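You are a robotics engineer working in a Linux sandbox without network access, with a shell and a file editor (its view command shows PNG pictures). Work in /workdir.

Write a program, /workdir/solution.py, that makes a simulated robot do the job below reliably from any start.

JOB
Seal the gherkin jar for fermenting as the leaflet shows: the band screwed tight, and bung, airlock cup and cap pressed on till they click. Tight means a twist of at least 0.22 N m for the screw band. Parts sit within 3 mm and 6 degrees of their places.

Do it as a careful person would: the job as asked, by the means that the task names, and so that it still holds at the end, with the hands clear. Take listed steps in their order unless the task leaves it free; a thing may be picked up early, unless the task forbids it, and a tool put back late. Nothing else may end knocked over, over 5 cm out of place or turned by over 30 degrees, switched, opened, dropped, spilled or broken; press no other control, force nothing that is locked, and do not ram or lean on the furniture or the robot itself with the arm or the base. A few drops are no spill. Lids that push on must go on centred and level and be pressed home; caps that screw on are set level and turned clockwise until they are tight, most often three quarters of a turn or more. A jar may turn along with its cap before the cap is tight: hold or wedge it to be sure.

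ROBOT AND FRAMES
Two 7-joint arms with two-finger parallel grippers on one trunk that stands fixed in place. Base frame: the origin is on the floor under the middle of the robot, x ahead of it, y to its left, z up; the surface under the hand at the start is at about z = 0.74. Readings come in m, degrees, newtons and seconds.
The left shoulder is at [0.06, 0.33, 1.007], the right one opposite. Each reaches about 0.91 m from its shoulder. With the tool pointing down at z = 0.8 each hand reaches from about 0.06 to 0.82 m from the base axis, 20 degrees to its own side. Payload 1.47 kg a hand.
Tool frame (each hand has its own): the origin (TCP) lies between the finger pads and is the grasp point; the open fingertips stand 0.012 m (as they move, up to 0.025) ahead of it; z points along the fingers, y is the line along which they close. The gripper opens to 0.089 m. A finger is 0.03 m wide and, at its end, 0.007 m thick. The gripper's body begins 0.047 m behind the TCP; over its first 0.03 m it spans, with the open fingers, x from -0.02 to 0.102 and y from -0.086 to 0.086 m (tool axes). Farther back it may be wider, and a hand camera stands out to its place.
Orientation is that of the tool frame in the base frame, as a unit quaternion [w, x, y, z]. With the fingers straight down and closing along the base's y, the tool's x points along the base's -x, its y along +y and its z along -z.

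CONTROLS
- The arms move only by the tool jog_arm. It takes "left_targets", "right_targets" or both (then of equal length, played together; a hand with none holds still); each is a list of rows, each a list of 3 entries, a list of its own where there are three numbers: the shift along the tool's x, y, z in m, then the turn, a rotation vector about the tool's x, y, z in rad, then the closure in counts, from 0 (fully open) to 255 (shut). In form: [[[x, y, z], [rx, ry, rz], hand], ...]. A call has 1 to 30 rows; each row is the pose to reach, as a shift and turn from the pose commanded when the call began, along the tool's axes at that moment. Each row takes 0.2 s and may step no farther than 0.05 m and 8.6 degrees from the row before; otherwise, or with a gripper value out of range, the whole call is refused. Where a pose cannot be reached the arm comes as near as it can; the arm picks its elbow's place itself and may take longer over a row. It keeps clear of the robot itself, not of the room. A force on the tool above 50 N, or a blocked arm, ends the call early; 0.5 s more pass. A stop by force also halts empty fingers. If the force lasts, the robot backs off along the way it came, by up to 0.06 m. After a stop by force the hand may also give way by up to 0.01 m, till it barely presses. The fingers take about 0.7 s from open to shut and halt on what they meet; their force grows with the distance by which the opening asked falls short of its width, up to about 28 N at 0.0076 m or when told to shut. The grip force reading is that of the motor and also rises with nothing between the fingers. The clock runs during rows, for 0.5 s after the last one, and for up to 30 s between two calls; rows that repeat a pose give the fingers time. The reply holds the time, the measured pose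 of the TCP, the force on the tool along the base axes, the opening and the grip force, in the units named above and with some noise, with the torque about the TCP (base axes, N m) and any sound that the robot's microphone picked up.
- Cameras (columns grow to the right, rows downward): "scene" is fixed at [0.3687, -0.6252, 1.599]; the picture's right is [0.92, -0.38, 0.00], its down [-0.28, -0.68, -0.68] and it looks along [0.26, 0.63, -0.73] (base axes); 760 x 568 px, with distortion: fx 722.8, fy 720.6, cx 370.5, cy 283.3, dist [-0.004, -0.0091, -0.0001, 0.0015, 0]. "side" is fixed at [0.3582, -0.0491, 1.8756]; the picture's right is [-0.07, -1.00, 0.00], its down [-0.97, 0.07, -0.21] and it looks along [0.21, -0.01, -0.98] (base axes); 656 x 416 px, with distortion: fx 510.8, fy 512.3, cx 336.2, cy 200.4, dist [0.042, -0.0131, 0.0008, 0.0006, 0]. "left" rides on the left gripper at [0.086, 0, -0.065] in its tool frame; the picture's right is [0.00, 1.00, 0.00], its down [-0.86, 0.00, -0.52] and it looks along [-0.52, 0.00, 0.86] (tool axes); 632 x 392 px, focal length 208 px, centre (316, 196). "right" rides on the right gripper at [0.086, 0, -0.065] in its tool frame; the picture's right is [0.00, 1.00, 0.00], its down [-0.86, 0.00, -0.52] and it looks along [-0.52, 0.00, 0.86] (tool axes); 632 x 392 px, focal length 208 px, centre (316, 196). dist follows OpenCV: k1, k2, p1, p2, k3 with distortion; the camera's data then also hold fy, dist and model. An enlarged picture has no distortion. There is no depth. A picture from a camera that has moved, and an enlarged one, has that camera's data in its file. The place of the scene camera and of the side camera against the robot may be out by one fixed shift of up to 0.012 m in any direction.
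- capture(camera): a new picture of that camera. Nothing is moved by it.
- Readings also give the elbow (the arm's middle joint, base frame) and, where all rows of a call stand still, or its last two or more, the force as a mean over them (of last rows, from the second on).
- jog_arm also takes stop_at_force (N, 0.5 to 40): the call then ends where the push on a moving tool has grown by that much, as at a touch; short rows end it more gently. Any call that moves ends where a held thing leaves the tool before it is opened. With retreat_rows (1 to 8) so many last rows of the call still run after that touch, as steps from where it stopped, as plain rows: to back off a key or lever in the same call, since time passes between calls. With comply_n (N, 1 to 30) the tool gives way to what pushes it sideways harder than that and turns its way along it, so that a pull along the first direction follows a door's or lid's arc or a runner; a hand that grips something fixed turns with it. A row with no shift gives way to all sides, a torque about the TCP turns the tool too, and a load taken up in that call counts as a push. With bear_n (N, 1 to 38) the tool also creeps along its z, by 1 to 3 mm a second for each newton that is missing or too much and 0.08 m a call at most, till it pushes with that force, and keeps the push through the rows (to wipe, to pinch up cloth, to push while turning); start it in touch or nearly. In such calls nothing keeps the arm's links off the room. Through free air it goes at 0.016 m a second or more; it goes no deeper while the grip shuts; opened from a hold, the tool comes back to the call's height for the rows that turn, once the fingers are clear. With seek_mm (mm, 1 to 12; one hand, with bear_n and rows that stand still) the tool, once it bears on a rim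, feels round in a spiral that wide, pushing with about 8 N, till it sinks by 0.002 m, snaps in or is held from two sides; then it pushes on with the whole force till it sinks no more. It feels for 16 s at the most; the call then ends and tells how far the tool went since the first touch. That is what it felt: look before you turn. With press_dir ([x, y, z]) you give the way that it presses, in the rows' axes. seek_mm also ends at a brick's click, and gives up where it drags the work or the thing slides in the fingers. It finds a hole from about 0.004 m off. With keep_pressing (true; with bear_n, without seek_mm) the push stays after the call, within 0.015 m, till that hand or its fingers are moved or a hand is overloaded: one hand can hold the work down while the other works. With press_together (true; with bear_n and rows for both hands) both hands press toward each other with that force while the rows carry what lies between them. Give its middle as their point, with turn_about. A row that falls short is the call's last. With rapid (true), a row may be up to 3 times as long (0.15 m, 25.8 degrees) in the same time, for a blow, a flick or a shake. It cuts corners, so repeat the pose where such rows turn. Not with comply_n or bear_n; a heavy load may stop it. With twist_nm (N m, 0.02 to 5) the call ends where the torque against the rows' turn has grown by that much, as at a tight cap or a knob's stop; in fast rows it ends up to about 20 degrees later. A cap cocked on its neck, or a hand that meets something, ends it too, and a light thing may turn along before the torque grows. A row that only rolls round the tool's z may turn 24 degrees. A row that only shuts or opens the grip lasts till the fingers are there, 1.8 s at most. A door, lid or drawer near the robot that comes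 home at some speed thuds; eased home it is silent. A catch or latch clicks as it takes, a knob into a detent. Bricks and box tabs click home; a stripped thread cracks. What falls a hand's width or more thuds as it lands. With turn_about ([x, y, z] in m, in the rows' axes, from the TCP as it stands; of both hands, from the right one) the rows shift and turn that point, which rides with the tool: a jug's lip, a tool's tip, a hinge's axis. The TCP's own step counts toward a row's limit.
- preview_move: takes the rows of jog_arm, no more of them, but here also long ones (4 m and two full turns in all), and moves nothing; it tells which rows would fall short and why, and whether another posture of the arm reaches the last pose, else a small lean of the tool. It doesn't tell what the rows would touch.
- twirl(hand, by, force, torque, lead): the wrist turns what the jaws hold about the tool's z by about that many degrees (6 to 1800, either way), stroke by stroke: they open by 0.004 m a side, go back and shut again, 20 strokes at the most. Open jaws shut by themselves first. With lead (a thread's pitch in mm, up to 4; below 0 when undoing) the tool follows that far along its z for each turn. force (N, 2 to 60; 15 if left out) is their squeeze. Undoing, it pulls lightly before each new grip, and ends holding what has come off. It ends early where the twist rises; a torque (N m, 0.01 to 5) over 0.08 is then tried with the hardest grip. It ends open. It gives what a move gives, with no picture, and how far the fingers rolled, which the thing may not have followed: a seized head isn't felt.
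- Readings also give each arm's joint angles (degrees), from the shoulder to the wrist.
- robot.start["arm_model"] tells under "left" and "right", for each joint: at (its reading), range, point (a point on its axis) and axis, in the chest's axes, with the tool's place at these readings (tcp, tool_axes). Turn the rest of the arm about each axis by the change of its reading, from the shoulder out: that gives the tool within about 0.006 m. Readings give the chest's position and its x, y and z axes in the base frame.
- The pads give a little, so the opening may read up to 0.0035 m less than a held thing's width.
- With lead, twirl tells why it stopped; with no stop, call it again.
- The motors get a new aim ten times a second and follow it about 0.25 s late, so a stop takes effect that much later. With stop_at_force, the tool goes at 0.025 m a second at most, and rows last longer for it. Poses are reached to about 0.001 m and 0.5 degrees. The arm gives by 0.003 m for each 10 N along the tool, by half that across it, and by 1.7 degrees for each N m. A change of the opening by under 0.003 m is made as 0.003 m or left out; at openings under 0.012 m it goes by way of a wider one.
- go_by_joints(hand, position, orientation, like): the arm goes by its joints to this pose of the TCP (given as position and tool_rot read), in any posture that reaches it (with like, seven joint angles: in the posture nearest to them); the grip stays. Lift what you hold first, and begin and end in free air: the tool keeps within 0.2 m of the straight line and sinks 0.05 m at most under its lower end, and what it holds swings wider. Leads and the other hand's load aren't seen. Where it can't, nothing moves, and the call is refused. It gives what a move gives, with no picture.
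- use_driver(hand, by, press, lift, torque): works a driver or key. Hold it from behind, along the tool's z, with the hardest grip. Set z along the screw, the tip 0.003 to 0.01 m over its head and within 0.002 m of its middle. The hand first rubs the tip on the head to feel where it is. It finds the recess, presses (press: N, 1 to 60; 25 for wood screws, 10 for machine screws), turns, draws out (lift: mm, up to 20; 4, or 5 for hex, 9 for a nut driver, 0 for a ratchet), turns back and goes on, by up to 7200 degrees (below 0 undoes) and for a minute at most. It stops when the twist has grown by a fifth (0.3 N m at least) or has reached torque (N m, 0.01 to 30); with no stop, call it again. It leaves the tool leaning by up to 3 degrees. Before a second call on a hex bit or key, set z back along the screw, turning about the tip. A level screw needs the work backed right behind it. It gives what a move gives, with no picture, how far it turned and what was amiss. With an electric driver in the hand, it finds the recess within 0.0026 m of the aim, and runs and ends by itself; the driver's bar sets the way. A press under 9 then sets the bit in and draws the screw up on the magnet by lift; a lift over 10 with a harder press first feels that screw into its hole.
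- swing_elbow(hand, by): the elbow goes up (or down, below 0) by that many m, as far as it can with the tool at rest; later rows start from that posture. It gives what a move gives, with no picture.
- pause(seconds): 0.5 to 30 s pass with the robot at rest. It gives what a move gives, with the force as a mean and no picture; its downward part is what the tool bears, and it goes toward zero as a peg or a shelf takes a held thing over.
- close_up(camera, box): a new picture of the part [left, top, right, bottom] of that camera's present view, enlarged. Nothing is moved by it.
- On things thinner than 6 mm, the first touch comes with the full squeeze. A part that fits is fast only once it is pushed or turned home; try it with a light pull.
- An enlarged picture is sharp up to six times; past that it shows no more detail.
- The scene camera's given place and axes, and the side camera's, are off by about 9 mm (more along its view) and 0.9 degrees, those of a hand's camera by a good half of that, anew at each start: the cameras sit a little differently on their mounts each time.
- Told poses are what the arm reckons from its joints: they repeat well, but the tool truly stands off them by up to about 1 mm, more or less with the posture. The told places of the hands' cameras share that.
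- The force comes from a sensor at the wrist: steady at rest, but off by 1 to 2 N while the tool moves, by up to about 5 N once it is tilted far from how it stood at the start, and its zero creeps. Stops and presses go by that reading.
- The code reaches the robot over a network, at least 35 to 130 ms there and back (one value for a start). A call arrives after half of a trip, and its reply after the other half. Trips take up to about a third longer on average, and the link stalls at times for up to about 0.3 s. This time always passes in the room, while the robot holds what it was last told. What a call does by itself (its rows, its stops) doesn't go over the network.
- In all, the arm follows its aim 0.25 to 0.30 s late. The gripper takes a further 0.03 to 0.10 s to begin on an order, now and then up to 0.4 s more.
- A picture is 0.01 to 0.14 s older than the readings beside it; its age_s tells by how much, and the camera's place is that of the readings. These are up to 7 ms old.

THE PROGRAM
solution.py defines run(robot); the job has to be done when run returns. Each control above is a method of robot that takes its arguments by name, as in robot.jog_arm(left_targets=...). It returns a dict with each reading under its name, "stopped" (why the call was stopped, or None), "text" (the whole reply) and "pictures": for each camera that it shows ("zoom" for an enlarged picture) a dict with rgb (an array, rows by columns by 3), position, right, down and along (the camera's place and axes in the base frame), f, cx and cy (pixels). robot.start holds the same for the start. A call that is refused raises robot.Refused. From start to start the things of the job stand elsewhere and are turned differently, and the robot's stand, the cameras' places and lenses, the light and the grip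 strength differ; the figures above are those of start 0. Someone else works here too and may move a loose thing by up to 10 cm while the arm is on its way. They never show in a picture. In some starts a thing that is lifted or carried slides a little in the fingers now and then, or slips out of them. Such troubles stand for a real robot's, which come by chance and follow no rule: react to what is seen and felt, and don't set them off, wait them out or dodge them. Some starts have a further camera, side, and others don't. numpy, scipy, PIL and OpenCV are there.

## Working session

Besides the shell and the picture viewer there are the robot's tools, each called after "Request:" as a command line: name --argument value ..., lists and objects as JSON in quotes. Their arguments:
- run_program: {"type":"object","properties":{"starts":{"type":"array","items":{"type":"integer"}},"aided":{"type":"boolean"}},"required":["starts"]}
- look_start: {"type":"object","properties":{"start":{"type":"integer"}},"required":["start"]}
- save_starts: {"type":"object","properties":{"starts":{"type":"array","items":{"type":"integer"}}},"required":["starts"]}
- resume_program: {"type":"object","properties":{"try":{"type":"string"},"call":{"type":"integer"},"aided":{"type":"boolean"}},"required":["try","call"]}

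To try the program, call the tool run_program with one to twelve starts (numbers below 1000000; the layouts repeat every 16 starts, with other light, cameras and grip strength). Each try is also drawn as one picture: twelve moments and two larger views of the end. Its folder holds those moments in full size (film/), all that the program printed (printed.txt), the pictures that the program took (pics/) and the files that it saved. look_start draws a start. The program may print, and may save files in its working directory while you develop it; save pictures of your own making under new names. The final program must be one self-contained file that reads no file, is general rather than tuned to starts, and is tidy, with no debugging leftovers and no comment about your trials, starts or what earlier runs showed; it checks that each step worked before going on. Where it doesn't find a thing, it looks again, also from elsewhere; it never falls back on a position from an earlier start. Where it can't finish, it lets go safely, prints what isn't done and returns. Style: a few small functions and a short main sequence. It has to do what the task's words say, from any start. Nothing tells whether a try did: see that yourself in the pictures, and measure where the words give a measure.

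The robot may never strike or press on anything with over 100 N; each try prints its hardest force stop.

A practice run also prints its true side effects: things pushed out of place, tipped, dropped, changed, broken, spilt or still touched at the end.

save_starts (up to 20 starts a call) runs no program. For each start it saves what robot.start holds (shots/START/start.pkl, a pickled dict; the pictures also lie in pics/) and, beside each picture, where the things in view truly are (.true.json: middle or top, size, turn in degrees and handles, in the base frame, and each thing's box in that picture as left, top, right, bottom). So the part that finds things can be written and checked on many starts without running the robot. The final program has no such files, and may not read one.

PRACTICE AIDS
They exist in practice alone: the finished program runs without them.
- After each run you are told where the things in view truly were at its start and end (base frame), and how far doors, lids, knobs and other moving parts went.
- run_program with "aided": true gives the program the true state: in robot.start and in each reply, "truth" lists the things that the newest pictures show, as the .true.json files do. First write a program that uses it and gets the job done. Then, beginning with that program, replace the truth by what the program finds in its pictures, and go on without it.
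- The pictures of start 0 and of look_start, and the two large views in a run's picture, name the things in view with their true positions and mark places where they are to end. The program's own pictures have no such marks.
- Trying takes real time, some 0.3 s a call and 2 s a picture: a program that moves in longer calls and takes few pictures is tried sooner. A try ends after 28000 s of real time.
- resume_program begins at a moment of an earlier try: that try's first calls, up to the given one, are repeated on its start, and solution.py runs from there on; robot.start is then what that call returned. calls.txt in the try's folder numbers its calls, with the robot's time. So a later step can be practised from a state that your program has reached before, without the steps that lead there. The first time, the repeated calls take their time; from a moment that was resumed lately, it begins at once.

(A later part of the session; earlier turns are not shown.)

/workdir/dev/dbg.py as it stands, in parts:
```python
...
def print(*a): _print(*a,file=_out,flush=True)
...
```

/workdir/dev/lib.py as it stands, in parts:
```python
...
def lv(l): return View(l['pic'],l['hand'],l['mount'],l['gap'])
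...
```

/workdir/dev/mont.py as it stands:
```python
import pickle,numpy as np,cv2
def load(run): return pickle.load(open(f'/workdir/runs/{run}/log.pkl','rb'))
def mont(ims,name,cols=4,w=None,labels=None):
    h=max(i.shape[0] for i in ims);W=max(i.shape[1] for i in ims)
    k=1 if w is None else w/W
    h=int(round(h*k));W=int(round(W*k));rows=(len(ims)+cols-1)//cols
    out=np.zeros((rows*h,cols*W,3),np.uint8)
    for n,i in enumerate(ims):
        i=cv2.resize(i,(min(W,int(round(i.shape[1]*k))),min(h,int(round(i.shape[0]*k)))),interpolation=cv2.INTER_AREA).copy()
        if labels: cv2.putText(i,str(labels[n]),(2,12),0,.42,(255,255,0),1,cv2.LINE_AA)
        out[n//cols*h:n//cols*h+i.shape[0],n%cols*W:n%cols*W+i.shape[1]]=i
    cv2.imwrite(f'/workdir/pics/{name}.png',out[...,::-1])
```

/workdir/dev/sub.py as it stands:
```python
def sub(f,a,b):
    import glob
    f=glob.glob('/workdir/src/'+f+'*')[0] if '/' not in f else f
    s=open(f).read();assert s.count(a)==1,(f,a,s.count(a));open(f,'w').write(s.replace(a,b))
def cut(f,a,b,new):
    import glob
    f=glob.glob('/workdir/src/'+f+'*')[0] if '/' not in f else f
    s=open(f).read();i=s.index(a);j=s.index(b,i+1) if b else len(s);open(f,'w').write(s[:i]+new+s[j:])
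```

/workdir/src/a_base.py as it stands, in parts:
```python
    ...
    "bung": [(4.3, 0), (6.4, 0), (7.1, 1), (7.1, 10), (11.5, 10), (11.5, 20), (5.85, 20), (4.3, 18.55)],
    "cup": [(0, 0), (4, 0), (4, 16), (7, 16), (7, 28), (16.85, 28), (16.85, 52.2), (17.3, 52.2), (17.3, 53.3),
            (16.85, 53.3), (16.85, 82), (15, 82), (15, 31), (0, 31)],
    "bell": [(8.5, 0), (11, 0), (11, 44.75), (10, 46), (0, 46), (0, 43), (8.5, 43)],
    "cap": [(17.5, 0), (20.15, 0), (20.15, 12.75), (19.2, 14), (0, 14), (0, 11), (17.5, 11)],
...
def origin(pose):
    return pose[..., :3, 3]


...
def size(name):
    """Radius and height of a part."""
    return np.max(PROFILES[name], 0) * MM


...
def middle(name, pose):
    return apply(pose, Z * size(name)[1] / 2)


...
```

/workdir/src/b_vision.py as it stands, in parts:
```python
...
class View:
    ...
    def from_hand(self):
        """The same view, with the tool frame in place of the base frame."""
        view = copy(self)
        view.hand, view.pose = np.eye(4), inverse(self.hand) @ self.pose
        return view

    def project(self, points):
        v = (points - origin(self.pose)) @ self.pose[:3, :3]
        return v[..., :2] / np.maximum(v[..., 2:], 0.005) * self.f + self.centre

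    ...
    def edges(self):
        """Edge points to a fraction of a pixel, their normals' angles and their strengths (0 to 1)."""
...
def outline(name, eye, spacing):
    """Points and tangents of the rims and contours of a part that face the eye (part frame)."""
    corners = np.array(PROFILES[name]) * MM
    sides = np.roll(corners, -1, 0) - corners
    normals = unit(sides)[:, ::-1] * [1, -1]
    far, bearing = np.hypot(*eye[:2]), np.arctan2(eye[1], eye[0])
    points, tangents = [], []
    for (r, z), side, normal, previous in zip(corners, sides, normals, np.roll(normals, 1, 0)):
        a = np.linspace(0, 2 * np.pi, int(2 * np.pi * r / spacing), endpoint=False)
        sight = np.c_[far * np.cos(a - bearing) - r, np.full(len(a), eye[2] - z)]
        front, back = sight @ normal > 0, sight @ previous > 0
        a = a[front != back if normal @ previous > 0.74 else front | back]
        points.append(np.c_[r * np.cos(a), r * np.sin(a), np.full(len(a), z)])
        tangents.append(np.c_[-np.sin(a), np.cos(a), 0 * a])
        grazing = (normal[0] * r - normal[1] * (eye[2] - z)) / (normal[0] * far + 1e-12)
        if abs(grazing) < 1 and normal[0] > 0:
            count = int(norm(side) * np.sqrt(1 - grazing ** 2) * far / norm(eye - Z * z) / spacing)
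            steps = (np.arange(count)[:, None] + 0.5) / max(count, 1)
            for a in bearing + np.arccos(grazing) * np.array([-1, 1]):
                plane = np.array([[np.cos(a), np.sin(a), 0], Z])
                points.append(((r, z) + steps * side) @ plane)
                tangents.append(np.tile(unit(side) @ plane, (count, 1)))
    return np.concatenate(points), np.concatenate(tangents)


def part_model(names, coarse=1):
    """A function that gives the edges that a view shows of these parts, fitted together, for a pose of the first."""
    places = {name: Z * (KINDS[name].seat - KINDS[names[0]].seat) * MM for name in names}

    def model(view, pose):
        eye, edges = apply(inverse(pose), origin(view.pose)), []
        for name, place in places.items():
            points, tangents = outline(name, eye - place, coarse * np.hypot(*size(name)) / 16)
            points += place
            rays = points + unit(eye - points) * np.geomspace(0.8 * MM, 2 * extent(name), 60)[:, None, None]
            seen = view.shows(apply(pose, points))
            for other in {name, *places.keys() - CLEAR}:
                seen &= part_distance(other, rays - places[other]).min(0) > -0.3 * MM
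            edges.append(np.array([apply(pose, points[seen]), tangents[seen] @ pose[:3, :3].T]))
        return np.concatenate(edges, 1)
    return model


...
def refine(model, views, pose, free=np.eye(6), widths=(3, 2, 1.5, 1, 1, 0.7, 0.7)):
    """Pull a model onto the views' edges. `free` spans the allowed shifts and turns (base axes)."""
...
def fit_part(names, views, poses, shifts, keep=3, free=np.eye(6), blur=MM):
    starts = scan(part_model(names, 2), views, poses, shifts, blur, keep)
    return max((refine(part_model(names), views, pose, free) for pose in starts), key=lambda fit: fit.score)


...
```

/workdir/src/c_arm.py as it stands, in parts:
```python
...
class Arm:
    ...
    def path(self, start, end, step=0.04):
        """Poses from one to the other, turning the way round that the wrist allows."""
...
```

```bash
cd /workdir && cut -c1-220 runs/026_start33/out.txt | head -150
```

```text
  #14 inspect jar [ 654.4 -103.5  829.8] d [-0.  -0.   0.1] tilt 0.5 da 0.0 sh 0.69 0.2s
  #16 inspect cap [ 539.3 -338.4  761.7] d [-0.  0.  0.] tilt 1.2 da 0.6 sh 0.77 0.3s
  #18 inspect bell [ 721.6 -288.7  777.8] d [-0.   0.   0.2] tilt 0.5 da 0.0 sh 0.74 0.2s
  #20 inspect bung [533.7  22.5 764.4] d [ 0.  0. -0.] tilt 0.7 da 0.0 sh 0.89 0.3s
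  #22 inspect cup [594.   74.6 771.4] d [-0.1  0.1  0.2] tilt 89.3 da 0.3 sh 0.76 0.3s
  #24 inspect weight [ 460.2 -138.6  751.9] d [-0.1 -0.   0.2] tilt 1.6 da 0.1 sh 0.65 0.3s
  #26 inspect seal [437.9 123.  746.9] d [ 0. -0. -0.] tilt 2.3 da 0.1 sh 0.70 0.4s
  #28 inspect band [598.4 244.6 764.9] d [ 0.1 -0.1 -0.1] tilt 0.6 da 0.3 sh 0.91 0.4s
  #30 inspect lid [ 969.6 -541.   796. ] d [-4.6  5.5 13.1] tilt 70.8 da 8.3 sh 0.25 0.4s
  #32 inspect lid [671.3  44.3 763.9] d [ 0.  0. -0.] tilt 0.3 da 0.0 sh 0.82 0.4s
== weight state 0 t 134.4
PLAN jar [ 0.569 -0.076  0.754] right pitch 0 hold [  0.   -0.  152.5] lean/twist [(0, -1), (0, 4)] 0.2s
  #34 sight jar [ 653.9 -104.1  829.2] d [-0.5 -0.5 -0.7] tilt 0.3 da 0.2 sh 0.68 0.3s
158 grip r [ 653.5 -104.2  906.7] F [ 1.4 -0.7  0.2] T [ 0.19  0.01 -0.02] gap 0.0515 27.7 []
  #36 sight jar [570.2 -76.4 828.8] d [ 0.8  0.  -0.2] tilt 0.4 da 0.4 sh 0.74 0.3s
PLAN weight [ 0.57  -0.077  0.878] right pitch 0 hold [ 0.  -0.  42.3] lean/twist [(2, 44), (0, 4)] 0.4s
  #38 sight weight [ 458.1 -139.8  751.4] d [-2.1 -1.2 -0.5] tilt 0.2 da 1.4 sh 0.98 0.4s
191 grip r [ 458.8 -140.   782.6] F [ 0.4 -0.2  0.5] T [0.02 0.04 0.  ] gap 0.0141 21.6 []
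  #40 check_hold weight [-0.4 -0.  31.3] d [-0.4  0.   0.4] tilt 179.8 da 0.2 sh 0.95 0.1s
  #41 sight jar [570.4 -76.3 829.1] d [0.7 0.4 0.1] tilt 0.0 da 0.0 sh 0.71 0.2s
  #43 check_hold weight [-0.4 -0.  31.2] d [ 0.1  0.  -0. ] tilt 179.7 da 0.1 sh 0.95 0.1s
211 touch<put_on left 2.0 r [570.8 -75.9 920.7] F [ 0.3 -0.2  0.3] T [0.05 0.02 0.01] gap 0.0141 21.9 ['stopped in row 30 (right hand): touch']
  #44 sight weight [571.2 -76.1 890.2] d [0.8 0.2 0.7] tilt 0.1 da 0.1 sh 0.96 0.4s
   TRUE [('weight', [0.571, -0.077, 0.889], -82.0, 0), ('jar', [0.57, -0.078, 0.829], 85.0, 0)]
== seal state 1 t 219.0
PLAN seal [ 0.57  -0.076  0.897] right pitch 40 hold [-16.7  21.2  28.8] lean/twist [(39, -3), (40, 1)] 0.8s
  #46 sight seal [436.  126.2 747.2] d [-1.9  3.2  0.4] tilt 3.9 da 2.7 sh 0.79 0.5s
239 grip r [416.9 133.6 776.2] F [-0.3 -0.3  0.4] T [0. 0. 0.] gap 0.0072 23.0 []
  #48 check_hold seal [-15.3  22.3  25.8] d [-1.8  1.1  0.9] tilt 138.1 da 6.1 sh 0.98 0.1s
  #49 sight jar [570.2 -76.6 829.5] d [-0.3 -0.3  0.5] tilt 0.0 da 0.0 sh 0.54 0.2s
  #51 check_hold seal [-14.8  22.1  25.6] d [ 0.5 -0.2 -0.2] tilt 141.3 da 3.5 sh 0.97 0.1s
256 touch<put_on left 4.2 r [556.8 -61.7 939.5] F [-0.6 -0.5  0.9] T [0.   0.05 0.02] gap 0.0072 22.0 ['stopped in row 8 (right hand): touch']
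288 touch<press_home left 10.4 r [570.  -76.8 936.9] F [-0.4 -0.3  0.5] T [ 0.05 -0.05  0.01] gap 0.0355 0.0 ['stopped in row 9 (right hand): touch']
290 press<press_home left -2.0 r [570.5 -75.9 934.9] F [-4.1 -2.9 13.8] T [0.   0.19 0.01] gap 0.0365 1.9 []
  #52 sight seal [571.4 -76.3 906.1] d [1.2 0.5 4.1] tilt 1.2 da 1.2 sh 0.90 0.5s
   TRUE [('seal', [0.571, -0.077, 0.906], 81.0, 0), ('jar', [0.571, -0.078, 0.829], 85.0, 0)]
seal: the seal isn't seated
  #54 find jar [571.  -76.  835.9] d [0.8 0.8 6.9] tilt 0.2 da 0.2 sh 0.56 0.3s
  #56 find seal [572.  -76.2 905.9] d [ 0.6  0.1 -0.2] tilt 0.2 da 1.3 sh 0.86 0.4s
== seal state 2 t 314.5
344 touch<press_home left 8.4 r [570.9 -76.6 934.9] F [ 0.2 -0.2  0.6] T [0.   0.04 0.02] gap 0.0355 0.1 ['stopped in row 10 (right hand): touch']
347 press<press_home left -1.9 r [571.  -75.9 933. ] F [-5.6 -3.6 14. ] T [-0.07  0.2   0.  ] gap 0.0368 2.1 []
  #58 sight seal [571.6 -75.7 903.5] d [1.2 0.6 1.5] tilt 0.8 da 0.8 sh 0.94 0.4s
   TRUE [('seal', [0.572, -0.077, 0.904], 81.0, 0), ('jar', [0.571, -0.077, 0.829], 85.0, 0)]
== lid state 3 t 355.4
PLAN lid [ 0.57  -0.076  0.901] left pitch 0 hold [ 0.  -0.  35.6] lean/twist [(0, -5), (0, -1)] 0.2s
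  #60 sight lid [670.8  44.8 764.3] d [-0.5  0.5  0.4] tilt 0.9 da 0.7 sh 0.87 0.4s
379 grip l [670.4  45.2 789.6] F [0.  0.5 0.7] T [-0.08 -0.03 -0.01] gap 0.024 22.3 []
  #62 check_hold lid [-0.9 -0.  25.9] d [-0.9  0.   0.3] tilt 179.6 da 0.4 sh 0.91 0.1s
  #63 sight seal [572.  -76.9 903.7] d [ 1.6 -0.6  1.7] tilt 0.0 da 0.0 sh 0.91 0.2s
  #65 check_hold lid [-0.8 -0.  25.9] d [0. 0. 0.] tilt 179.7 da 0.1 sh 0.90 0.1s
397 touch<put_on left 7.7 l [572.9 -77.3 942.6] F [-0.5  0.7  0.4] T [-0.08 -0.02  0.  ] gap 0.024 22.2 ['stopped in row 9 (left hand): touch']
403 press<put_on left -5.9 l [571.  -77.5 936.7] F [-0.3  0.6  0.8] T [-0.05  0.    0.  ] gap 0.024 21.7 ['the left tool went since the first touch: [-0.0017, 0.0, -0.0057]', 'stopped in row 2 (left hand): it sank and be
  #66 sight lid [571.2 -77.5 911.5] d [ 0.7 -0.6  0.5] tilt 1.5 da 1.5 sh 0.93 0.5s
   TRUE [('lid', [0.571, -0.077, 0.911], 79.0, 1), ('jar', [0.571, -0.077, 0.829], 85.0, 0)]
== band state 4 t 412.1
PLAN band [ 0.57  -0.077  0.894] left pitch 0 hold [ 0.  -0.  22.2] lean/twist [(1, -1), (0, -1)] 0.2s
  #68 sight band [598.5 238.6 755.9] d [ 0.2 -6.  -9. ] tilt 6.6 da 6.2 sh 0.21 0.4s
   TRUE [('band', [0.662, 0.193, 0.763], -161.0, 0), ('jar', [0.571, -0.077, 0.829], 85.0, 0)]
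band: the band isn't where it should be
  #70 find jar [571.9 -74.9 831. ] d [1.4 2.  2. ] tilt 0.8 da 0.8 sh 0.76 0.8s
  #72 find band [598.3 240.8 767.6] d [-0.  -3.7  2.7] tilt 7.9 da 8.4 sh 0.09 0.4s
  #80 inspect band [662.2 191.9 764.4] d [-0.  0.  0.] tilt 0.3 da 0.0 sh 0.90 0.3s
== band state 5 t 472.4
PLAN band [ 0.571 -0.075  0.896] left pitch 0 hold [ 0.  -0.  22.2] lean/twist [(0, 3), (1, -2)] 0.1s
  #82 sight band [661.5 192.6 763.1] d [-0.7  0.7 -1.3] tilt 0.2 da 0.3 sh 0.96 0.5s
491 grip l [662.  192.9 776.4] F [-0.1  0.5  0.1] T [-0.06 -0.02  0.01] gap 0.0592 22.4 []
  #84 check_hold band [-0.6  0.  13.1] d [-0.6  0.  -0.1] tilt 180.0 da 0.0 sh 0.93 0.1s
  #85 sight lid [571.3 -77.4 911.7] d [ 0.5 -1.9 -1.3] tilt 0.8 da 0.0 sh 0.91 0.2s
  #87 check_hold band [-0.6  0.  13.1] d [ 0.  0. -0.] tilt 179.9 da 0.0 sh 0.93 0.1s
512 touch<put_on left 8.1 l [571.8 -78.  922.2] F [1.  0.6 0.4] T [-0.18  0.09  0.01] gap 0.0592 21.7 ['stopped in row 24 (left hand): touch']
550 grip l [569.  -75.3 879.8] F [-1.1  2.9  0. ] T [-0.02  0.01 -0.23] gap 0.0883 27.7 []
608 screw_band<fit_on left -0.4 r [571.4 -77.7 913.5] F [1.4 1.3 0.7] T [ 0.    0.07 -0.18] gap 0.0592 22.1 ['stopped in row 11 (right hand): the torque grew by the amount asked']
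615 tight r [570.5 -77.5 914. ] F [-0.1 -1.4  2.9] T [0.   0.07 0.59] gap 0.0592 27.8 []
  #88 sight band [571.5 -76.9 903. ] d [0.2 0.8 0. ] tilt 0.6 da 0.6 sh 0.88 0.4s
   TRUE [('band', [0.572, -0.078, 0.903], -17.0, 0), ('jar', [0.572, -0.078, 0.829], 85.0, 0)]
== bung state 6 t 637.0
PLAN bung [ 0.571 -0.078  0.911] right pitch 0 hold [ 0.  -0.  37.1] lean/twist [(1, 43), (0, 4)] 1.3s
  #90 sight bung [532.2  24.9 764.1] d [-1.5  2.4 -0.3] tilt 0.3 da 1.0 sh 0.97 0.3s
655 grip r [532.   24.  792.1] F [ 0.6 -0.1  1.2] T [ 0.03 -0.02  0.  ] gap 0.0192 7.0 []
  #92 check_hold bung [-1.3 -0.  29.8] d [-1.3  0.   2.7] tilt 179.6 da 0.4 sh 0.76 0.1s
  #93 sight lid [571.7 -76.9 910.9] d [ 0.4  0.7 -0.1] tilt 0.0 da 0.0 sh 0.95 0.2s
  #95 check_hold bung [-2.5 -0.  31. ] d [-1.3  0.   1.1] tilt 179.7 da 0.7 sh 0.72 0.1s
672 touch<put_on left 8.9 r [573.7 -75.7 958.9] F [ 0.2 -0.2  0.5] T [ 0.02  0.01 -0.01] gap 0.0224 15.0 ['stopped in row 12 (right hand): touch']
684 press<put_on left -5.7 r [573.4 -71.  953.2] F [-0.2 -0.5  0.6] T [ 0.06 -0.01  0.  ] gap 0.0224 14.7 ['the right tool went since the first touch: [-0.0004, 0.0046, -0.0057]', 'stopped in row 2 (right hand): it sank 
697 touch<press_home left 10.9 r [571.4 -72.2 962.1] F [ 0.  -0.5  0.6] T [0.06 0.02 0.01] gap 0.0096 0.0 ['stopped in row 9 (right hand): touch']
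700 press<press_home left -6.8 r [574.1 -70.6 955.3] F [-8.6 -5.4 37.7] T [-0.18  0.42  0.  ] gap 0.0061 4.4 ['heard: snap']
702 press<press_home left 0.2 r [572.8 -71.3 955.5] F [-0.4 -0.2  0.8] T [ 0.05  0.04 -0.01] gap 0.0088 0.0 ['stopped in row 5 (right hand): the held thing left the tool']
  #96 sight bung [577.  -68.9 921.4] d [5.7 3.5 0.4] tilt 1.6 da 1.6 sh 0.91 0.3s
   TRUE [('bung', [0.576, -0.071, 0.921], -136.0, 0), ('jar', [0.576, -0.071, 0.829], 85.0, 0)]
bung: the bung isn't seated
  #98 find jar [576.8 -68.9 830.5] d [5.5 3.5 1.5] tilt 0.5 da 0.5 sh 0.59 1.2s
  #100 find bung [576.4 -69.4 922.9] d [-0.7 -0.5  1.5] tilt 0.1 da 1.7 sh 0.85 0.4s
== bung state 7 t 725.6
737 touch<press_home left 3.2 r [577.7 -68.  955.9] F [-0.4 -0.5  0.9] T [ 0.03 -0.01  0.  ] gap 0.008 0.0 ['stopped in row 12 (right hand): touch']
739 press<press_home left 0.1 r [578.8 -67.4 956. ] F [-11.4  -6.7  38.3] T [-0.28  0.58 -0.01] gap 0.008 0.0 []
  #102 sight bung [577.3 -68.7 921.7] d [ 0.9  0.9 -0.8] tilt 0.9 da 0.6 sh 0.91 0.4s
   TRUE [('bung', [0.577, -0.07, 0.921], -136.0, 0), ('jar', [0.577, -0.071, 0.829], 85.0, 0)]
== cup state 8 t 747.5
PLAN cup [ 0.576 -0.069  0.916] right pitch 70 hold [-62.7  -0.   41.3] lean/twist [(22, -56), (70, 3)] 0.3s
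  #104 sight cup [594.4  78.9 771.2] d [ 0.5  4.4 -0.2] tilt 89.1 da 0.3 sh 0.79 0.2s
766 grip r [621.5  63.8 788.4] F [ 0.2 -0.8  0.3] T [ 0.12  0.06 -0.02] gap 0.0339 22.6 []
  #105 check_hold cup [-23.8  -0.   27.4] d [0.3 0.  0.1] tilt 109.6 da 0.4 sh 0.66 0.1s
  #106 sight bung [570.1 -75.5 913.6] d [-6.3 -6.  -8.8] tilt 0.5 da 0.0 sh 0.44 0.2s
  #108 check_hold cup [-26.   -0.   28.6] d [-2.2  0.   1.2] tilt 109.2 da 0.4 sh 0.72 0.1s
784 touch<put_on left 16.2 r [ 554.2  -84.7 1004.2] F [-0.2 -0.3  1.3] T [-0.02  0.09  0.03] gap 0.0339 23.3 ['stopped in row 11 (right hand): touch']
801 press<put_on left -1.6 r [ 554.2  -86.5 1002.6] F [0.2 1.6 7.3] T [ 0.16 -0.08  0.01] gap 0.0339 22.3 ['the right tool went since the first touch: [-0.0002, -0.002, -0.0011]']
   TRUE [('cup', [0.569, -0.081, 0.972], -168.0, 1), ('jar', [0.577, -0.07, 0.829], 85.0, 0)]
cup: the cup doesn't go into its place
811 touch<set_down left 3.3 r [622.7  63.2 788.1] F [ 0.1 -0.5  0.6] T [ 0.03  0.01 -0.01] gap 0.0336 22.5 ['stopped in row 10 (right hand): touch']
  #109 find jar [577.  -69.8 829.6] d [6.9 5.8 0.6] tilt 0.7 da 0.7 sh 0.80 1.4s
  #111 find cup [596.1  75.6 770.9] d [ 3.2 -3.9  1.1] tilt 88.9 da 0.8 sh 0.72 0.3s
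== cup state 9 t 836.4
PLAN cup [ 0.577 -0.069  0.916] right pitch 70 hold [-62.7  -0.   41.3] lean/twist [(21, -56), (69, 4)] 0.2s
  #113 sight cup [595.4  76.9 770.3] d [-0.6  1.3 -0.6] tilt 89.4 da 0.7 sh 0.76 0.4s
860 grip r [623.1  61.7 788.1] F [-0.2 -0.4  0.1] T [ 0.03  0.01 -0.02] gap 0.0336 22.3 []
  #115 check_hold cup [-24.3  -0.   27.7] d [-0.2  0.   0.5] tilt 110.5 da 0.5 sh 0.67 0.1s
  #116 sight bung [571.1 -74.8 912.6] d [-6.2 -6.1 -9. ] tilt 0.7 da 0.0 sh 0.15 0.2s
   TRUE [('cup', [0.579, -0.07, 1.013], -166.0, 1), ('jar', [0.577, -0.07, 0.829], 85.0, 0)]
cup: the bung isn't where it should be
882 touch<set_down left 4.8 r [623.9  61.6 788.5] F [-0.1 -0.5  0.7] T [ 0.06  0.02 -0.01] gap 0.0336 22.2 ['stopped in row 10 (right hand): touch']
  #118 find jar [577.6 -68.1 830.5] d [0.6 1.6 0.9] tilt 0.3 da 0.9 sh 0.79 1.5s
  #120 find cup [593.4  70.5 777.4] d [-2.2 -6.6  6.7] tilt 88.6 da 1.0 sh 0.53 0.4s
  #128 inspect cup [594.   67.9 770.3] d [-0.   0.1  0.2] tilt 89.2 da 0.1 sh 0.75 0.3s
== cup state 10 t 935.0
PLAN cup [ 0.577 -0.068  0.916] left pitch 70 hold [-54.5  -0.   34.4] lean/twist [(19, 3), (70, -3)] 0.2s
  #130 sight cup [593.8  69.  771.2] d [-0.2  1.1  0.9] tilt 89.4 da 0.4 sh 0.77 0.3s
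956 grip l [614.9  61.2 785.3] F [0.1 0.4 0. ] T [-0.04  0.01  0.02] gap 0.0336 22.3 []
  #132 check_hold cup [-19.9   0.   22.6] d [-3.9  0.   2.3] tilt 109.2 da 0.8 sh 0.64 0.1s
  #133 sight bung [571.2 -74.7 910.7] d [ -6.   -6.3 -11.8] tilt 0.3 da 0.0 sh 0.63 0.2s
  #135 check_hold cup [-17.3   0.   21.1] d [ 2.6  0.  -1.6] tilt 109.0 da 0.2 sh 0.66 0.1s
973 touch<put_on left 18.2 l [559.9 -65.2 995.4] F [0.  2.5 0.5] T [-0.17 -0.02 -0.28] gap 0.0336 22.4 ['stopped in row 9 (left hand): touch']
990 press<put_on left -0.2 l [564.5 -66.8 995.2] F [-1.5  6.1  7.2] T [ 0.01  0.02 -0.26] gap 0.0336 21.6 ['the left tool went since the first touch: [0.0048, -0.0017, 0.0]']
   TRUE [('cup', [0.574, -0.078, 0.972], 156.0, 0), ('jar', [0.578, -0.071, 0.829], 85.0, 0)]
cup: the cup doesn't go into its place
1001 touch<set_down left 4.1 l [614.5  60.6 785.2] F [0.  0.3 0.1] T [-0.07  0.    0.02] gap 0.0336 22.8 ['stopped in row 10 (left hand): touch']
  #136 find jar [578.2 -69.4 829.4] d [7.1 5.4 0.4] tilt 0.4 da 0.4 sh 0.80 1.3s
  #138 find cup [590.9  62.3 773.2] d [-2.1 -7.2  2.1] tilt 89.0 da 1.6 sh 0.73 0.3s
== cup state 11 t 1025.1
PLAN cup [ 0.579 -0.069  0.915] left pitch 70 hold [-62.7  -0.   41.3] lean/twist [(21, 3), (70, -2)] 0.1s
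  #140 sight cup [590.9  62.4 771.2] d [ 0.  0. -2.] tilt 90.0 da 1.0 sh 0.74 0.3s
1044 grip l [621.5  53.3 788.8] F [0.  0.5 0.3] T [-0.09  0.01  0.04] gap 0.0339 23.4 []
  #142 check_hold cup [-23.8  -0.   27.3] d [ 0.3  0.  -0. ] tilt 110.3 da 0.3 sh 0.72 0.1s
  #143 sight bung [572.3 -75.4 912.6] d [-6.5 -6.4 -8.7] tilt 0.4 da 0.0 sh 0.72 0.2s
  #145 check_hold cup [-23.9  -0.   27.4] d [-0.1  0.   0.1] tilt 110.3 da 0.0 sh 0.70 0.1s
1062 touch<put_on left 18.8 l [ 559.4  -64.4 1004.7] F [0.1 2.9 0.4] T [-0.16  0.   -0.29] gap 0.0339 22.7 ['stopped in row 9 (left hand): touch']
1079 press<put_on left -0.8 l [ 559.6  -65.1 1003.9] F [1.6 4.7 4.7] T [-0.1  -0.19 -0.29] gap 0.0336 23.0 ['the left tool went since the first touch: [0.0005, -0.0006, -0.0006]']
   TRUE [('cup', [0.57, -0.077, 0.972], -168.0, 3), ('jar', [0.578, -0.071, 0.829], 84.0, 0)]
cup: the cup doesn't go into its place
1088 touch<set_down left 4.4 l [621.5  53.1 788.7] F [-0.1  0.4 -0.2] T [-0.07  0.    0.02] gap 0.0336 21.6 ['stopped in row 10 (left hand): touch']
```

```bash
cd /workdir && cat dev/lib.py dev/last.py dev/b2.py; ls runs | tail -30; ls start0/pics
```

```text
import sys,glob,pickle,time;sys.path.insert(0,'/workdir/dev')
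from mont import *
for f in sorted(glob.glob('/workdir/src/*.py')): exec(compile(open(f).read(),f,'exec'))
np.set_printoptions(precision=4,suppress=True,linewidth=170)
def overlay(view,model,pose):
    im=np.clip(view.rgb,0,255).astype(np.uint8);P,T=model(view,pose)
    if len(P):
      n,o,u=match(view,P,T)
      for q,oo,uu in zip(view.project(P),o,u): cv2.circle(im,tuple(int(v) for v in np.rint(q*16)),14,(0,255,0) if abs(oo)<1.3 and uu<2.2 else (255,0,255),-1,cv2.LINE_AA,4)
    return im
def camT(p):
    T=np.eye(4);u,_,v=np.linalg.svd(np.stack([p['right'],p['down'],p['along']],1));T[:3,:3]=u@v;T[:3,3]=p['position'];return T
def oldview(l,mount):
    H=np.eye(4);H[:3,:3]=camT(l['pic'])[:3,:3]@CAMERA_MOUNT[:3,:3].T;H[:3,3]=l['p'];return View(l['pic'],H,mount,l['gap'])
NAMES={'gherkin jar':'jar','pickle weight':'weight','rubber jar seal':'seal','holed jar lid':'lid','screw band':'band','rubber bung':'bung','airlock cup':'cup','airlock bell':'bell','airlock cap':'cap'}
def lv(l): return View(l['pic'],l['hand'],l['mount'],l['gap'])
import json
def true_layout(s):
    T={}
    for c in ('scene','side','left','right'): T.update({NAMES.get(t['name'],t['name'].split()[-1]):t for t in json.load(open(f'/workdir/shots/{s%16}/pics/000_{c}.true.json'))['things']})
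    return T
class FakeRobot:
    def pause(s,**k): return {**{f'{a}_{b}':v for a,y in (('left',.43),('right',-.43)) for b,v in dict(position=[.35,y,1.08],tool_rot=[0,1,0,0],wrist_force=[0,0,0],ft_torque=[0,0,0],finger_gap=.089).items()},'text':'','stopped':None}
    def preview_move(s,**k): return {'text':'every row is in reach'}
def scene_of(run,i=-1):
    r=sorted(glob.glob('/workdir/runs/'+run.replace('_','_start')))[-1];d=pickle.load(open(r+'/fits.pkl','rb'))[1][i]
    S=Scene(FakeRobot());S.board,S.leaflet,S.poses,S.stack=d['board'],d['leaflet'],d['poses'],d['stack'];S.use=lambda a:None;return S
from lib import *
r=sorted(glob.glob('/workdir/runs/*'))[-1] if len(sys.argv)<2 or sys.argv[1]=='-' else sorted(glob.glob('/workdir/runs/'+sys.argv[1].replace('_','_start')+('' if '_' in sys.argv[1] else '*')))[0]
L=load(r.split('/')[-1]);I=range(len(L)) if len(sys.argv)<3 else eval('np.r_['+sys.argv[2]+']');I=[i%len(L) for i in I if i<len(L)];c=int(sys.argv[3]) if len(sys.argv)>3 else 7
def im(l):
    i=overlay(lv(l),part_model([l['fit'][0]] if isinstance(l['fit'][0],str) else l['fit'][0]),l['fit'][1]) if 'fit' in l and len(sys.argv)<5 else l['pic']['rgb']
    return i[:,100:532] if c>3 else i
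mont([im(L[i]) for i in I],'m',c,min(1500//c,632),[f"{i} {L[i]['tag']}" for i in I])
from lib import *
import lib
from multiprocessing import Pool
def d(p): return f"{p.arm.side[0]}{180-angle(axis(p.hold),Z)/DEG:.0f}{'*' if axis(p.hold)[0]<-.1 else ''}:"+'>'.join(f'{norm(p.arm.lean_and_twist(h)[0])/DEG:.0f}' for h in(p.take,p.put))
def job(r):
    S=scene_of(r,0);o=[];t=time.time()
    if len(S.poses)<9: return ''
    j=S.poses['jar']
    for spot,lift in jar_spots(S)[:24:4]:
        if jar_is_handy(S) and norm(spot-origin(j))<.015: S.centre_on(origin(j));o.append('stay');break
        p=plan_move(S,'jar',shift(spot),45)
        if p: S.centre_on(spot);o.append(f'jar {d(p)} {norm(spot-origin(j))*100:.0f}cm to {spot[:2].round(2)} {lift}');break
    for n in PARTS:
        s=n+' '
        for _ in range(4):
            p=plan_fitting(S,n)
            if p: s+=d(p);break
            p=plan_staging(S,n,1) or plan_staging(S,n,2)
            if not p: s+='FAIL';break
            s+=d(p)+' + ';S.poses[n]=p.put@p.hold
        S.stack.append(n)
        if not s.endswith(('0:0>0','0:1>0')) or '+' in s: o.append(s)
    return f"{r[-2:]} {time.time()-t:.0f}s "+'; '.join(o)
for s in Pool(2).imap(job,sys.argv[1:] or [f'025_{s}' for s in range(32,44)]+['016_13','016_14']): print(s)
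015_start23
015_start24
015_start25
015_start26
015_start27
015_start28
016_start13
016_start14
017_start13
018_start13
019_start13
020_start13
021_start13
022_start13
023_start13
024_start13
025_start32
025_start33
025_start34
025_start35
025_start36
025_start37
025_start38
025_start39
025_start40
025_start41
025_start42
025_start43
026_start33
026_start45
000_left.json
000_left.png
000_right.json
000_right.png
000_scene.json
000_scene.png
000_side.json
000_side.png
```

```bash
cd /workdir && python dev/last.py 026_33 105,108,132,135 2
```

```text
(no output)
```

View /workdir/pics/m.png

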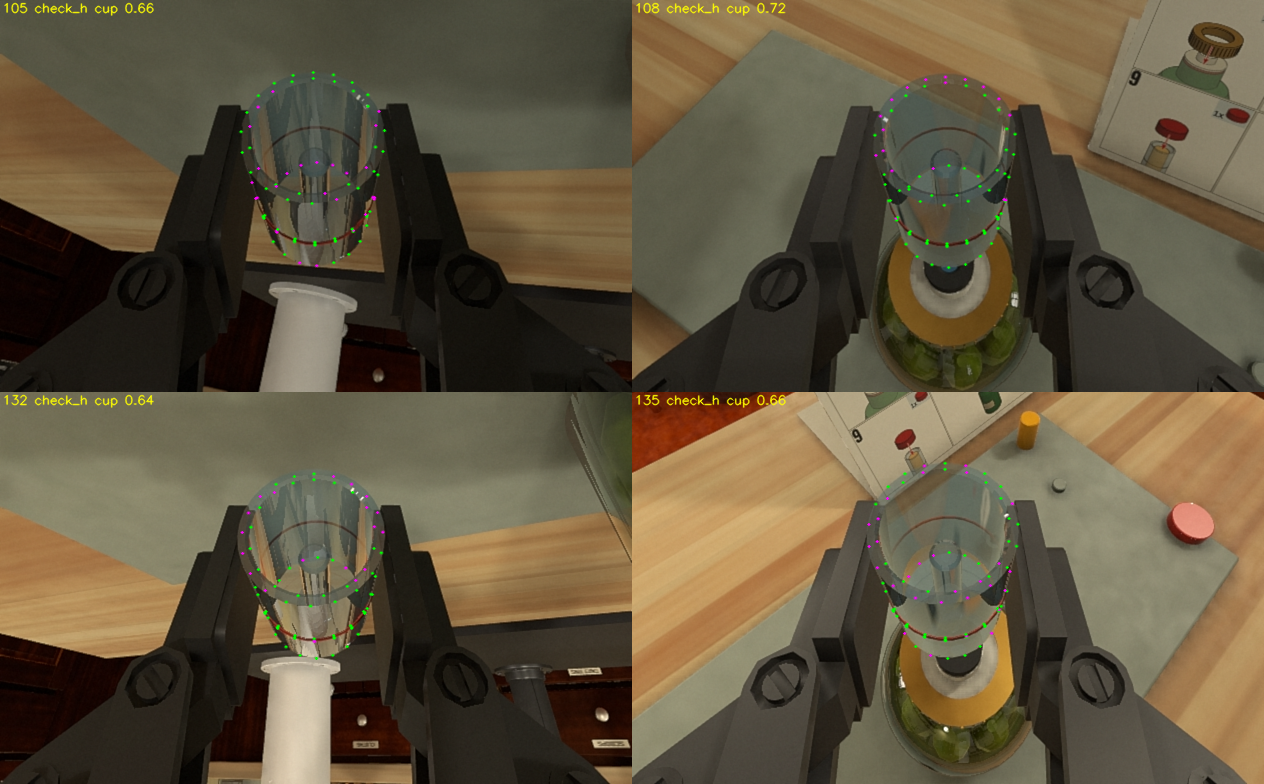

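```bash
cd /workdir && cat > dev/b3.py <<'E'
from lib import *
import lib
def fits(pat,name,who):
    for r in sorted(glob.glob('/workdir/runs/'+pat)):
        try: F=pickle.load(open(r+'/fits.pkl','rb'))[0];L=pickle.load(open(r+'/log.pkl','rb'))
        except Exception: continue
        for f in F:
            n=[f['name']] if isinstance(f['name'],str) else f['name']
            if n[0]==name and f['who'] in who: yield r[-11:],f,n,[lv(L[i]).from_hand() if f['own'] else lv(L[i]) for i in f['views']]
if __name__=='__main__':
  for r,f,n,V in fits(sys.argv[1],sys.argv[2],sys.argv[3]):
    p0=f['poses'][len(f['poses'])//2];g=fit_part(n,V,f['poses'],f['shifts'],**f['k'])
    print(r,f['views'][0],f['who'],'prior',(origin(p0)*1e3).round(1),'old',(origin(f['pose'])*1e3).round(1),round(f['share'],2),'new',(origin(g.pose)*1e3).round(1),(middle(n[0],g.pose)*1e3).round(1),round(g.share,2))
E
python - <<'E'
import sys;sys.path.insert(0,'dev')
from sub import *
sub('a_','''    "cup": [(0, 0), (4, 0), (4, 16), (7, 16), (7, 28), (16.85, 28), (16.85, 52.2), (17.3, 52.2), (17.3, 53.3),
            (16.85, 53.3), (16.85, 82), (15, 82), (15, 31), (0, 31)],
''','''    "cup": [(0, 0), (4, 0), (4, 16), (7, 16), (7, 28), (16.85, 28), (16.85, 82), (15, 82), (15, 31), (0, 31)],
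    "fill line": [(16.85, 52.2), (17.3, 52.2), (17.3, 53.3), (16.85, 53.3)],
''')
sub('b_','''for name in names}

    def model''','''for name in names}
    if "cup" in places:
        places["fill line"] = places["cup"]

    def model''')
sub('b_','''        a = a[front != back if normal @ previous > 0.74 else front | back]''','''        a = a[front != back if normal @ previous > 0.74 or name == "fill line" else front | back]''')
sub('b_','coarse * np.hypot(*size(name)) / 16','coarse * np.hypot(*size(name)) / (7 if name == "fill line" else 16)')
E
python dev/b3.py '026*' cup check_hold; python dev/b3.py '026*' cup sight,find
```

```text
026_start33 105 check_hold prior [-62.7  -0.   41.3] old [-62.4  -0.   41.1] 0.66 new [-62.7  -0.   41. ] [-24.   -0.   27.4] 0.62
026_start33 108 check_hold prior [-62.4  -0.   41.1] old [-64.7  -0.   42. ] 0.72 new [-62.9  -0.   41. ] [-24.2  -0.   27.4] 0.7
026_start33 115 check_hold prior [-62.7  -0.   41.3] old [-62.7  -0.   42.1] 0.67 new [-62.8  -0.   42. ] [-24.4  -0.   27.7] 0.67
026_start33 132 check_hold prior [-54.5  -0.   34.4] old [-58.7  -0.   36.1] 0.64 new [-58.6  -0.   36.2] [-19.9   0.   22.7] 0.59
026_start33 135 check_hold prior [-58.7  -0.   36.1] old [-56.1  -0.   34.4] 0.66 new [-56.   -0.   34.6] [-17.2   0.   21. ] 0.65
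026_start33 142 check_hold prior [-62.7  -0.   41.3] old [-62.3  -0.   41.5] 0.72 new [-62.5  -0.   41.4] [-24.   -0.   27.3] 0.7
026_start33 145 check_hold prior [-62.3  -0.   41.5] old [-62.4  -0.   41.6] 0.7 new [-62.7  -0.   41.7] [-24.2  -0.   27.5] 0.71
026_start33 152 check_hold prior [-53.3  -0.   37.9] old [-53.6  -0.   38. ] 0.7 new [-53.7  -0.   38. ] [-15.2   0.   24. ] 0.69
026_start33 155 check_hold prior [-53.6  -0.   38. ] old [-53.5  -0.   38. ] 0.75 new [-53.7  -0.   38. ] [-15.2   0.   24.1] 0.75
026_start33 162 check_hold prior [-53.3  -0.   37.9] old [-53.5  -0.   37.8] 0.72 new [-53.7  -0.   37.7] [-15.1   0.   24.1] 0.68
026_start33 165 check_hold prior [-53.5  -0.   37.8] old [-53.7  -0.   37.6] 0.69 new [-56.6  -0.   39.1] [-17.8   0.   25.7] 0.64
026_start45 82 check_hold prior [-58.1  -0.   50.9] old [-57.6  -0.   50. ] 0.62 new [-57.8  -0.   49.9] [-22.1  -0.   29.8] 0.6
026_start45 85 check_hold prior [-57.6  -0.   50. ] old [-57.8  -0.   50.2] 0.69 new [-58.   -0.   50.2] [-22.3  -0.   30. ] 0.64
026_start45 92 check_hold prior [-58.1  -0.   50.9] old [-59.  -0.  51.] 0.56 new [-58.9  -0.   50.7] [-23.2  -0.   30.6] 0.52
026_start45 99 check_hold prior [-58.1  -0.   50.9] old [-61.6  -0.   52.8] 0.55 new [-58.8  -0.   50.5] [-23.   -0.   30.4] 0.56
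026_start45 106 check_hold prior [-58.1  -0.   50.9] old [-61.4  -0.   52.5] 0.58 new [-58.6  -0.   50. ] [-22.9  -0.   29.9] 0.6
026_start45 115 check_hold prior [-49.4  -0.   45.9] old [-52.7  -0.   46.5] 0.62 new [-50.5  -0.   44.4] [-14.6   0.   24.6] 0.63
026_start45 122 check_hold prior [-58.1  -0.   50.9] old [-61.6  -0.   52.8] 0.59 new [-61.   -0.   52.2] [-25.4  -0.   32. ] 0.53
026_start33 104 sight prior [556.3  90.8 771. ] old [556.8  95.3 770.5] 0.79 new [557.   95.6 771.8] [594.6  79.  771.8] 0.71
026_start33 111 find prior [555.1  95.5 769.5] old [558.3  91.5 770. ] 0.72 new [558.2  91.6 770.6] [595.9  75.6 771.2] 0.67
026_start33 113 sight prior [558.3  91.5 770. ] old [557.8  93.1 769.8] 0.76 new [557.5  93.2 769.8] [595.2  77.  770.2] 0.7
026_start33 120 find prior [557.9  93.3 769.9] old [555.4  86.1 776.4] 0.53 new [555.5  86.7 778.1] [593.2  70.7 778. ] 0.47
026_start33 130 sight prior [556.2  83.8 769.7] old [555.9  84.6 770.7] 0.77 new [555.8  84.6 771.1] [593.7  69.  771.3] 0.71
026_start33 138 find prior [555.1  85.2 771.2] old [552.7  77.3 772.4] 0.73 new [552.8  77.4 772.7] [591.   62.5 773.1] 0.64
026_start33 140 sight prior [552.7  77.3 772.4] old [552.7  77.4 771.2] 0.74 new [552.8  77.3 770.9] [591.   62.3 771.3] 0.69
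026_start33 148 find prior [552.6  77.2 771.5] old [552.1  74.  770.6] 0.77 new [552.2  73.9 770.1] [590.3  58.7 770.5] 0.72
026_start33 150 sight prior [552.1  74.  770.6] old [552.1  74.2 770.2] 0.78 new [552.1  74.4 770.1] [590.1  59.1 770.7] 0.71
026_start33 158 find prior [551.7  74.5 770.4] old [553.1  73.1 769.2] 0.77 new [553.   73.2 769.6] [590.9  57.7 770.2] 0.71
026_start33 160 sight prior [553.1  73.1 769.2] old [553.4  74.2 770.5] 0.75 new [553.4  74.1 770.9] [591.5  59.  771.3] 0.7
026_start33 166 sight prior [577.3 -71.7 915. ] old [576.9 -68.4 916.3] 0.75 new [577.4 -68.5 916.1] [577.3 -68.7 957.1] 0.7
026_start33 171 sight prior [577.3 -71.7 915. ] old [576.8 -68.6 915.8] 0.75 new [576.9 -68.5 915.5] [576.9 -68.6 956.5] 0.74
026_start33 179 sight prior [576.9 -68.7 915. ] old [576.4 -68.6 915.9] 0.76 new [576.2 -68.5 915.7] [576.4 -68.6 956.7] 0.68
026_start45 80 sight prior [775.5  20.6 770.8] old [773.7  25.2 769.8] 0.69 new [773.8  24.9 769.5] [733.1  19.3 770.3] 0.61
026_start45 88 find prior [773.7  25.7 770.1] old [775.3  24.9 770.7] 0.75 new [775.4  25.  770.8] [734.8  19.2 771.2] 0.67
026_start45 90 sight prior [775.3  24.9 770.7] old [774.   26.1 770.3] 0.63 new [774.   25.9 770.4] [733.4  20.  770.7] 0.59
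026_start45 95 find prior [774.6  26.6 771. ] old [776.2  26.3 770.8] 0.76 new [776.2  26.4 771. ] [735.7  20.1 771.5] 0.68
026_start45 97 sight prior [776.2  26.3 770.8] old [774.2  27.5 769.7] 0.74 new [774.3  27.2 769.7] [733.8  20.9 770.6] 0.67
026_start45 102 find prior [778.8  28.2 770.3] old [776.3  25.7 769.8] 0.75 new [776.4  25.8 770. ] [735.9  19.3 769.9] 0.7
026_start45 104 sight prior [776.3  25.7 769.8] old [774.6  27.6 770. ] 0.7 new [774.7  27.5 770.1] [734.2  20.9 770.6] 0.63
026_start45 111 find prior [778.5  27.9 771. ] old [775.5  25.7 769.1] 0.78 new [775.6  25.8 769.3] [735.1  19.4 769.2] 0.71
026_start45 113 sight prior [775.5  25.7 769.1] old [773.   27.4 770.2] 0.72 new [773.   27.4 770.3] [732.6  20.9 770.8] 0.67
026_start45 118 find prior [775.6  27.6 770.6] old [775.2  26.2 771.6] 0.73 new [775.2  26.3 771.9] [734.7  20.1 771.9] 0.68
026_start45 120 sight prior [775.2  26.2 771.6] old [773.4  27.2 769.8] 0.69 new [773.5  27.2 769.8] [733.   20.9 770.4] 0.62
```

```bash
cd /workdir && cat > /tmp/v.py <<'E'
import sys;sys.path.insert(0,'/workdir/dev')
from b3 import *
ims=[]
for r,f,n,V in fits('026*','cup','check_hold'):
    if (r[-2:],f['views'][0]) in (('33',132),('33',165),('45',122),('45',92)):
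        p0=f['poses'][len(f['poses'])//2];v=V[0];g=refine(part_model(n),V,p0,np.eye(6)[[0,2,4]],widths=(1.5,1,1));print(g.share,origin(g.pose)-origin(p0))
        im=cv2.resize(v.rgb.astype(np.uint8),None,fx=3,fy=3,interpolation=cv2.INTER_CUBIC)
        for q in v.edges[0]: cv2.circle(im,tuple(int(x) for x in np.rint(q*3+1)),0,(255,255,0),-1)
        for q in v.project(part_model(n)(v,g.pose)[0]): cv2.circle(im,tuple(int(x) for x in np.rint(q*3+1)),2,(255,0,255),-1)
        ims.append(im[170:850,650:1250])
mont(ims,'m',2,600,['']*4)
E
python /tmp/v.py
```

```text
0.6449136174604537 [-0.0007  0.      0.0001]
0.7159275213761115 [-0.0003  0.     -0.0002]
0.5302246798062396 [-0.0006  0.     -0.0002]
0.5761972543281948 [-0.0006  0.     -0.0004]
```

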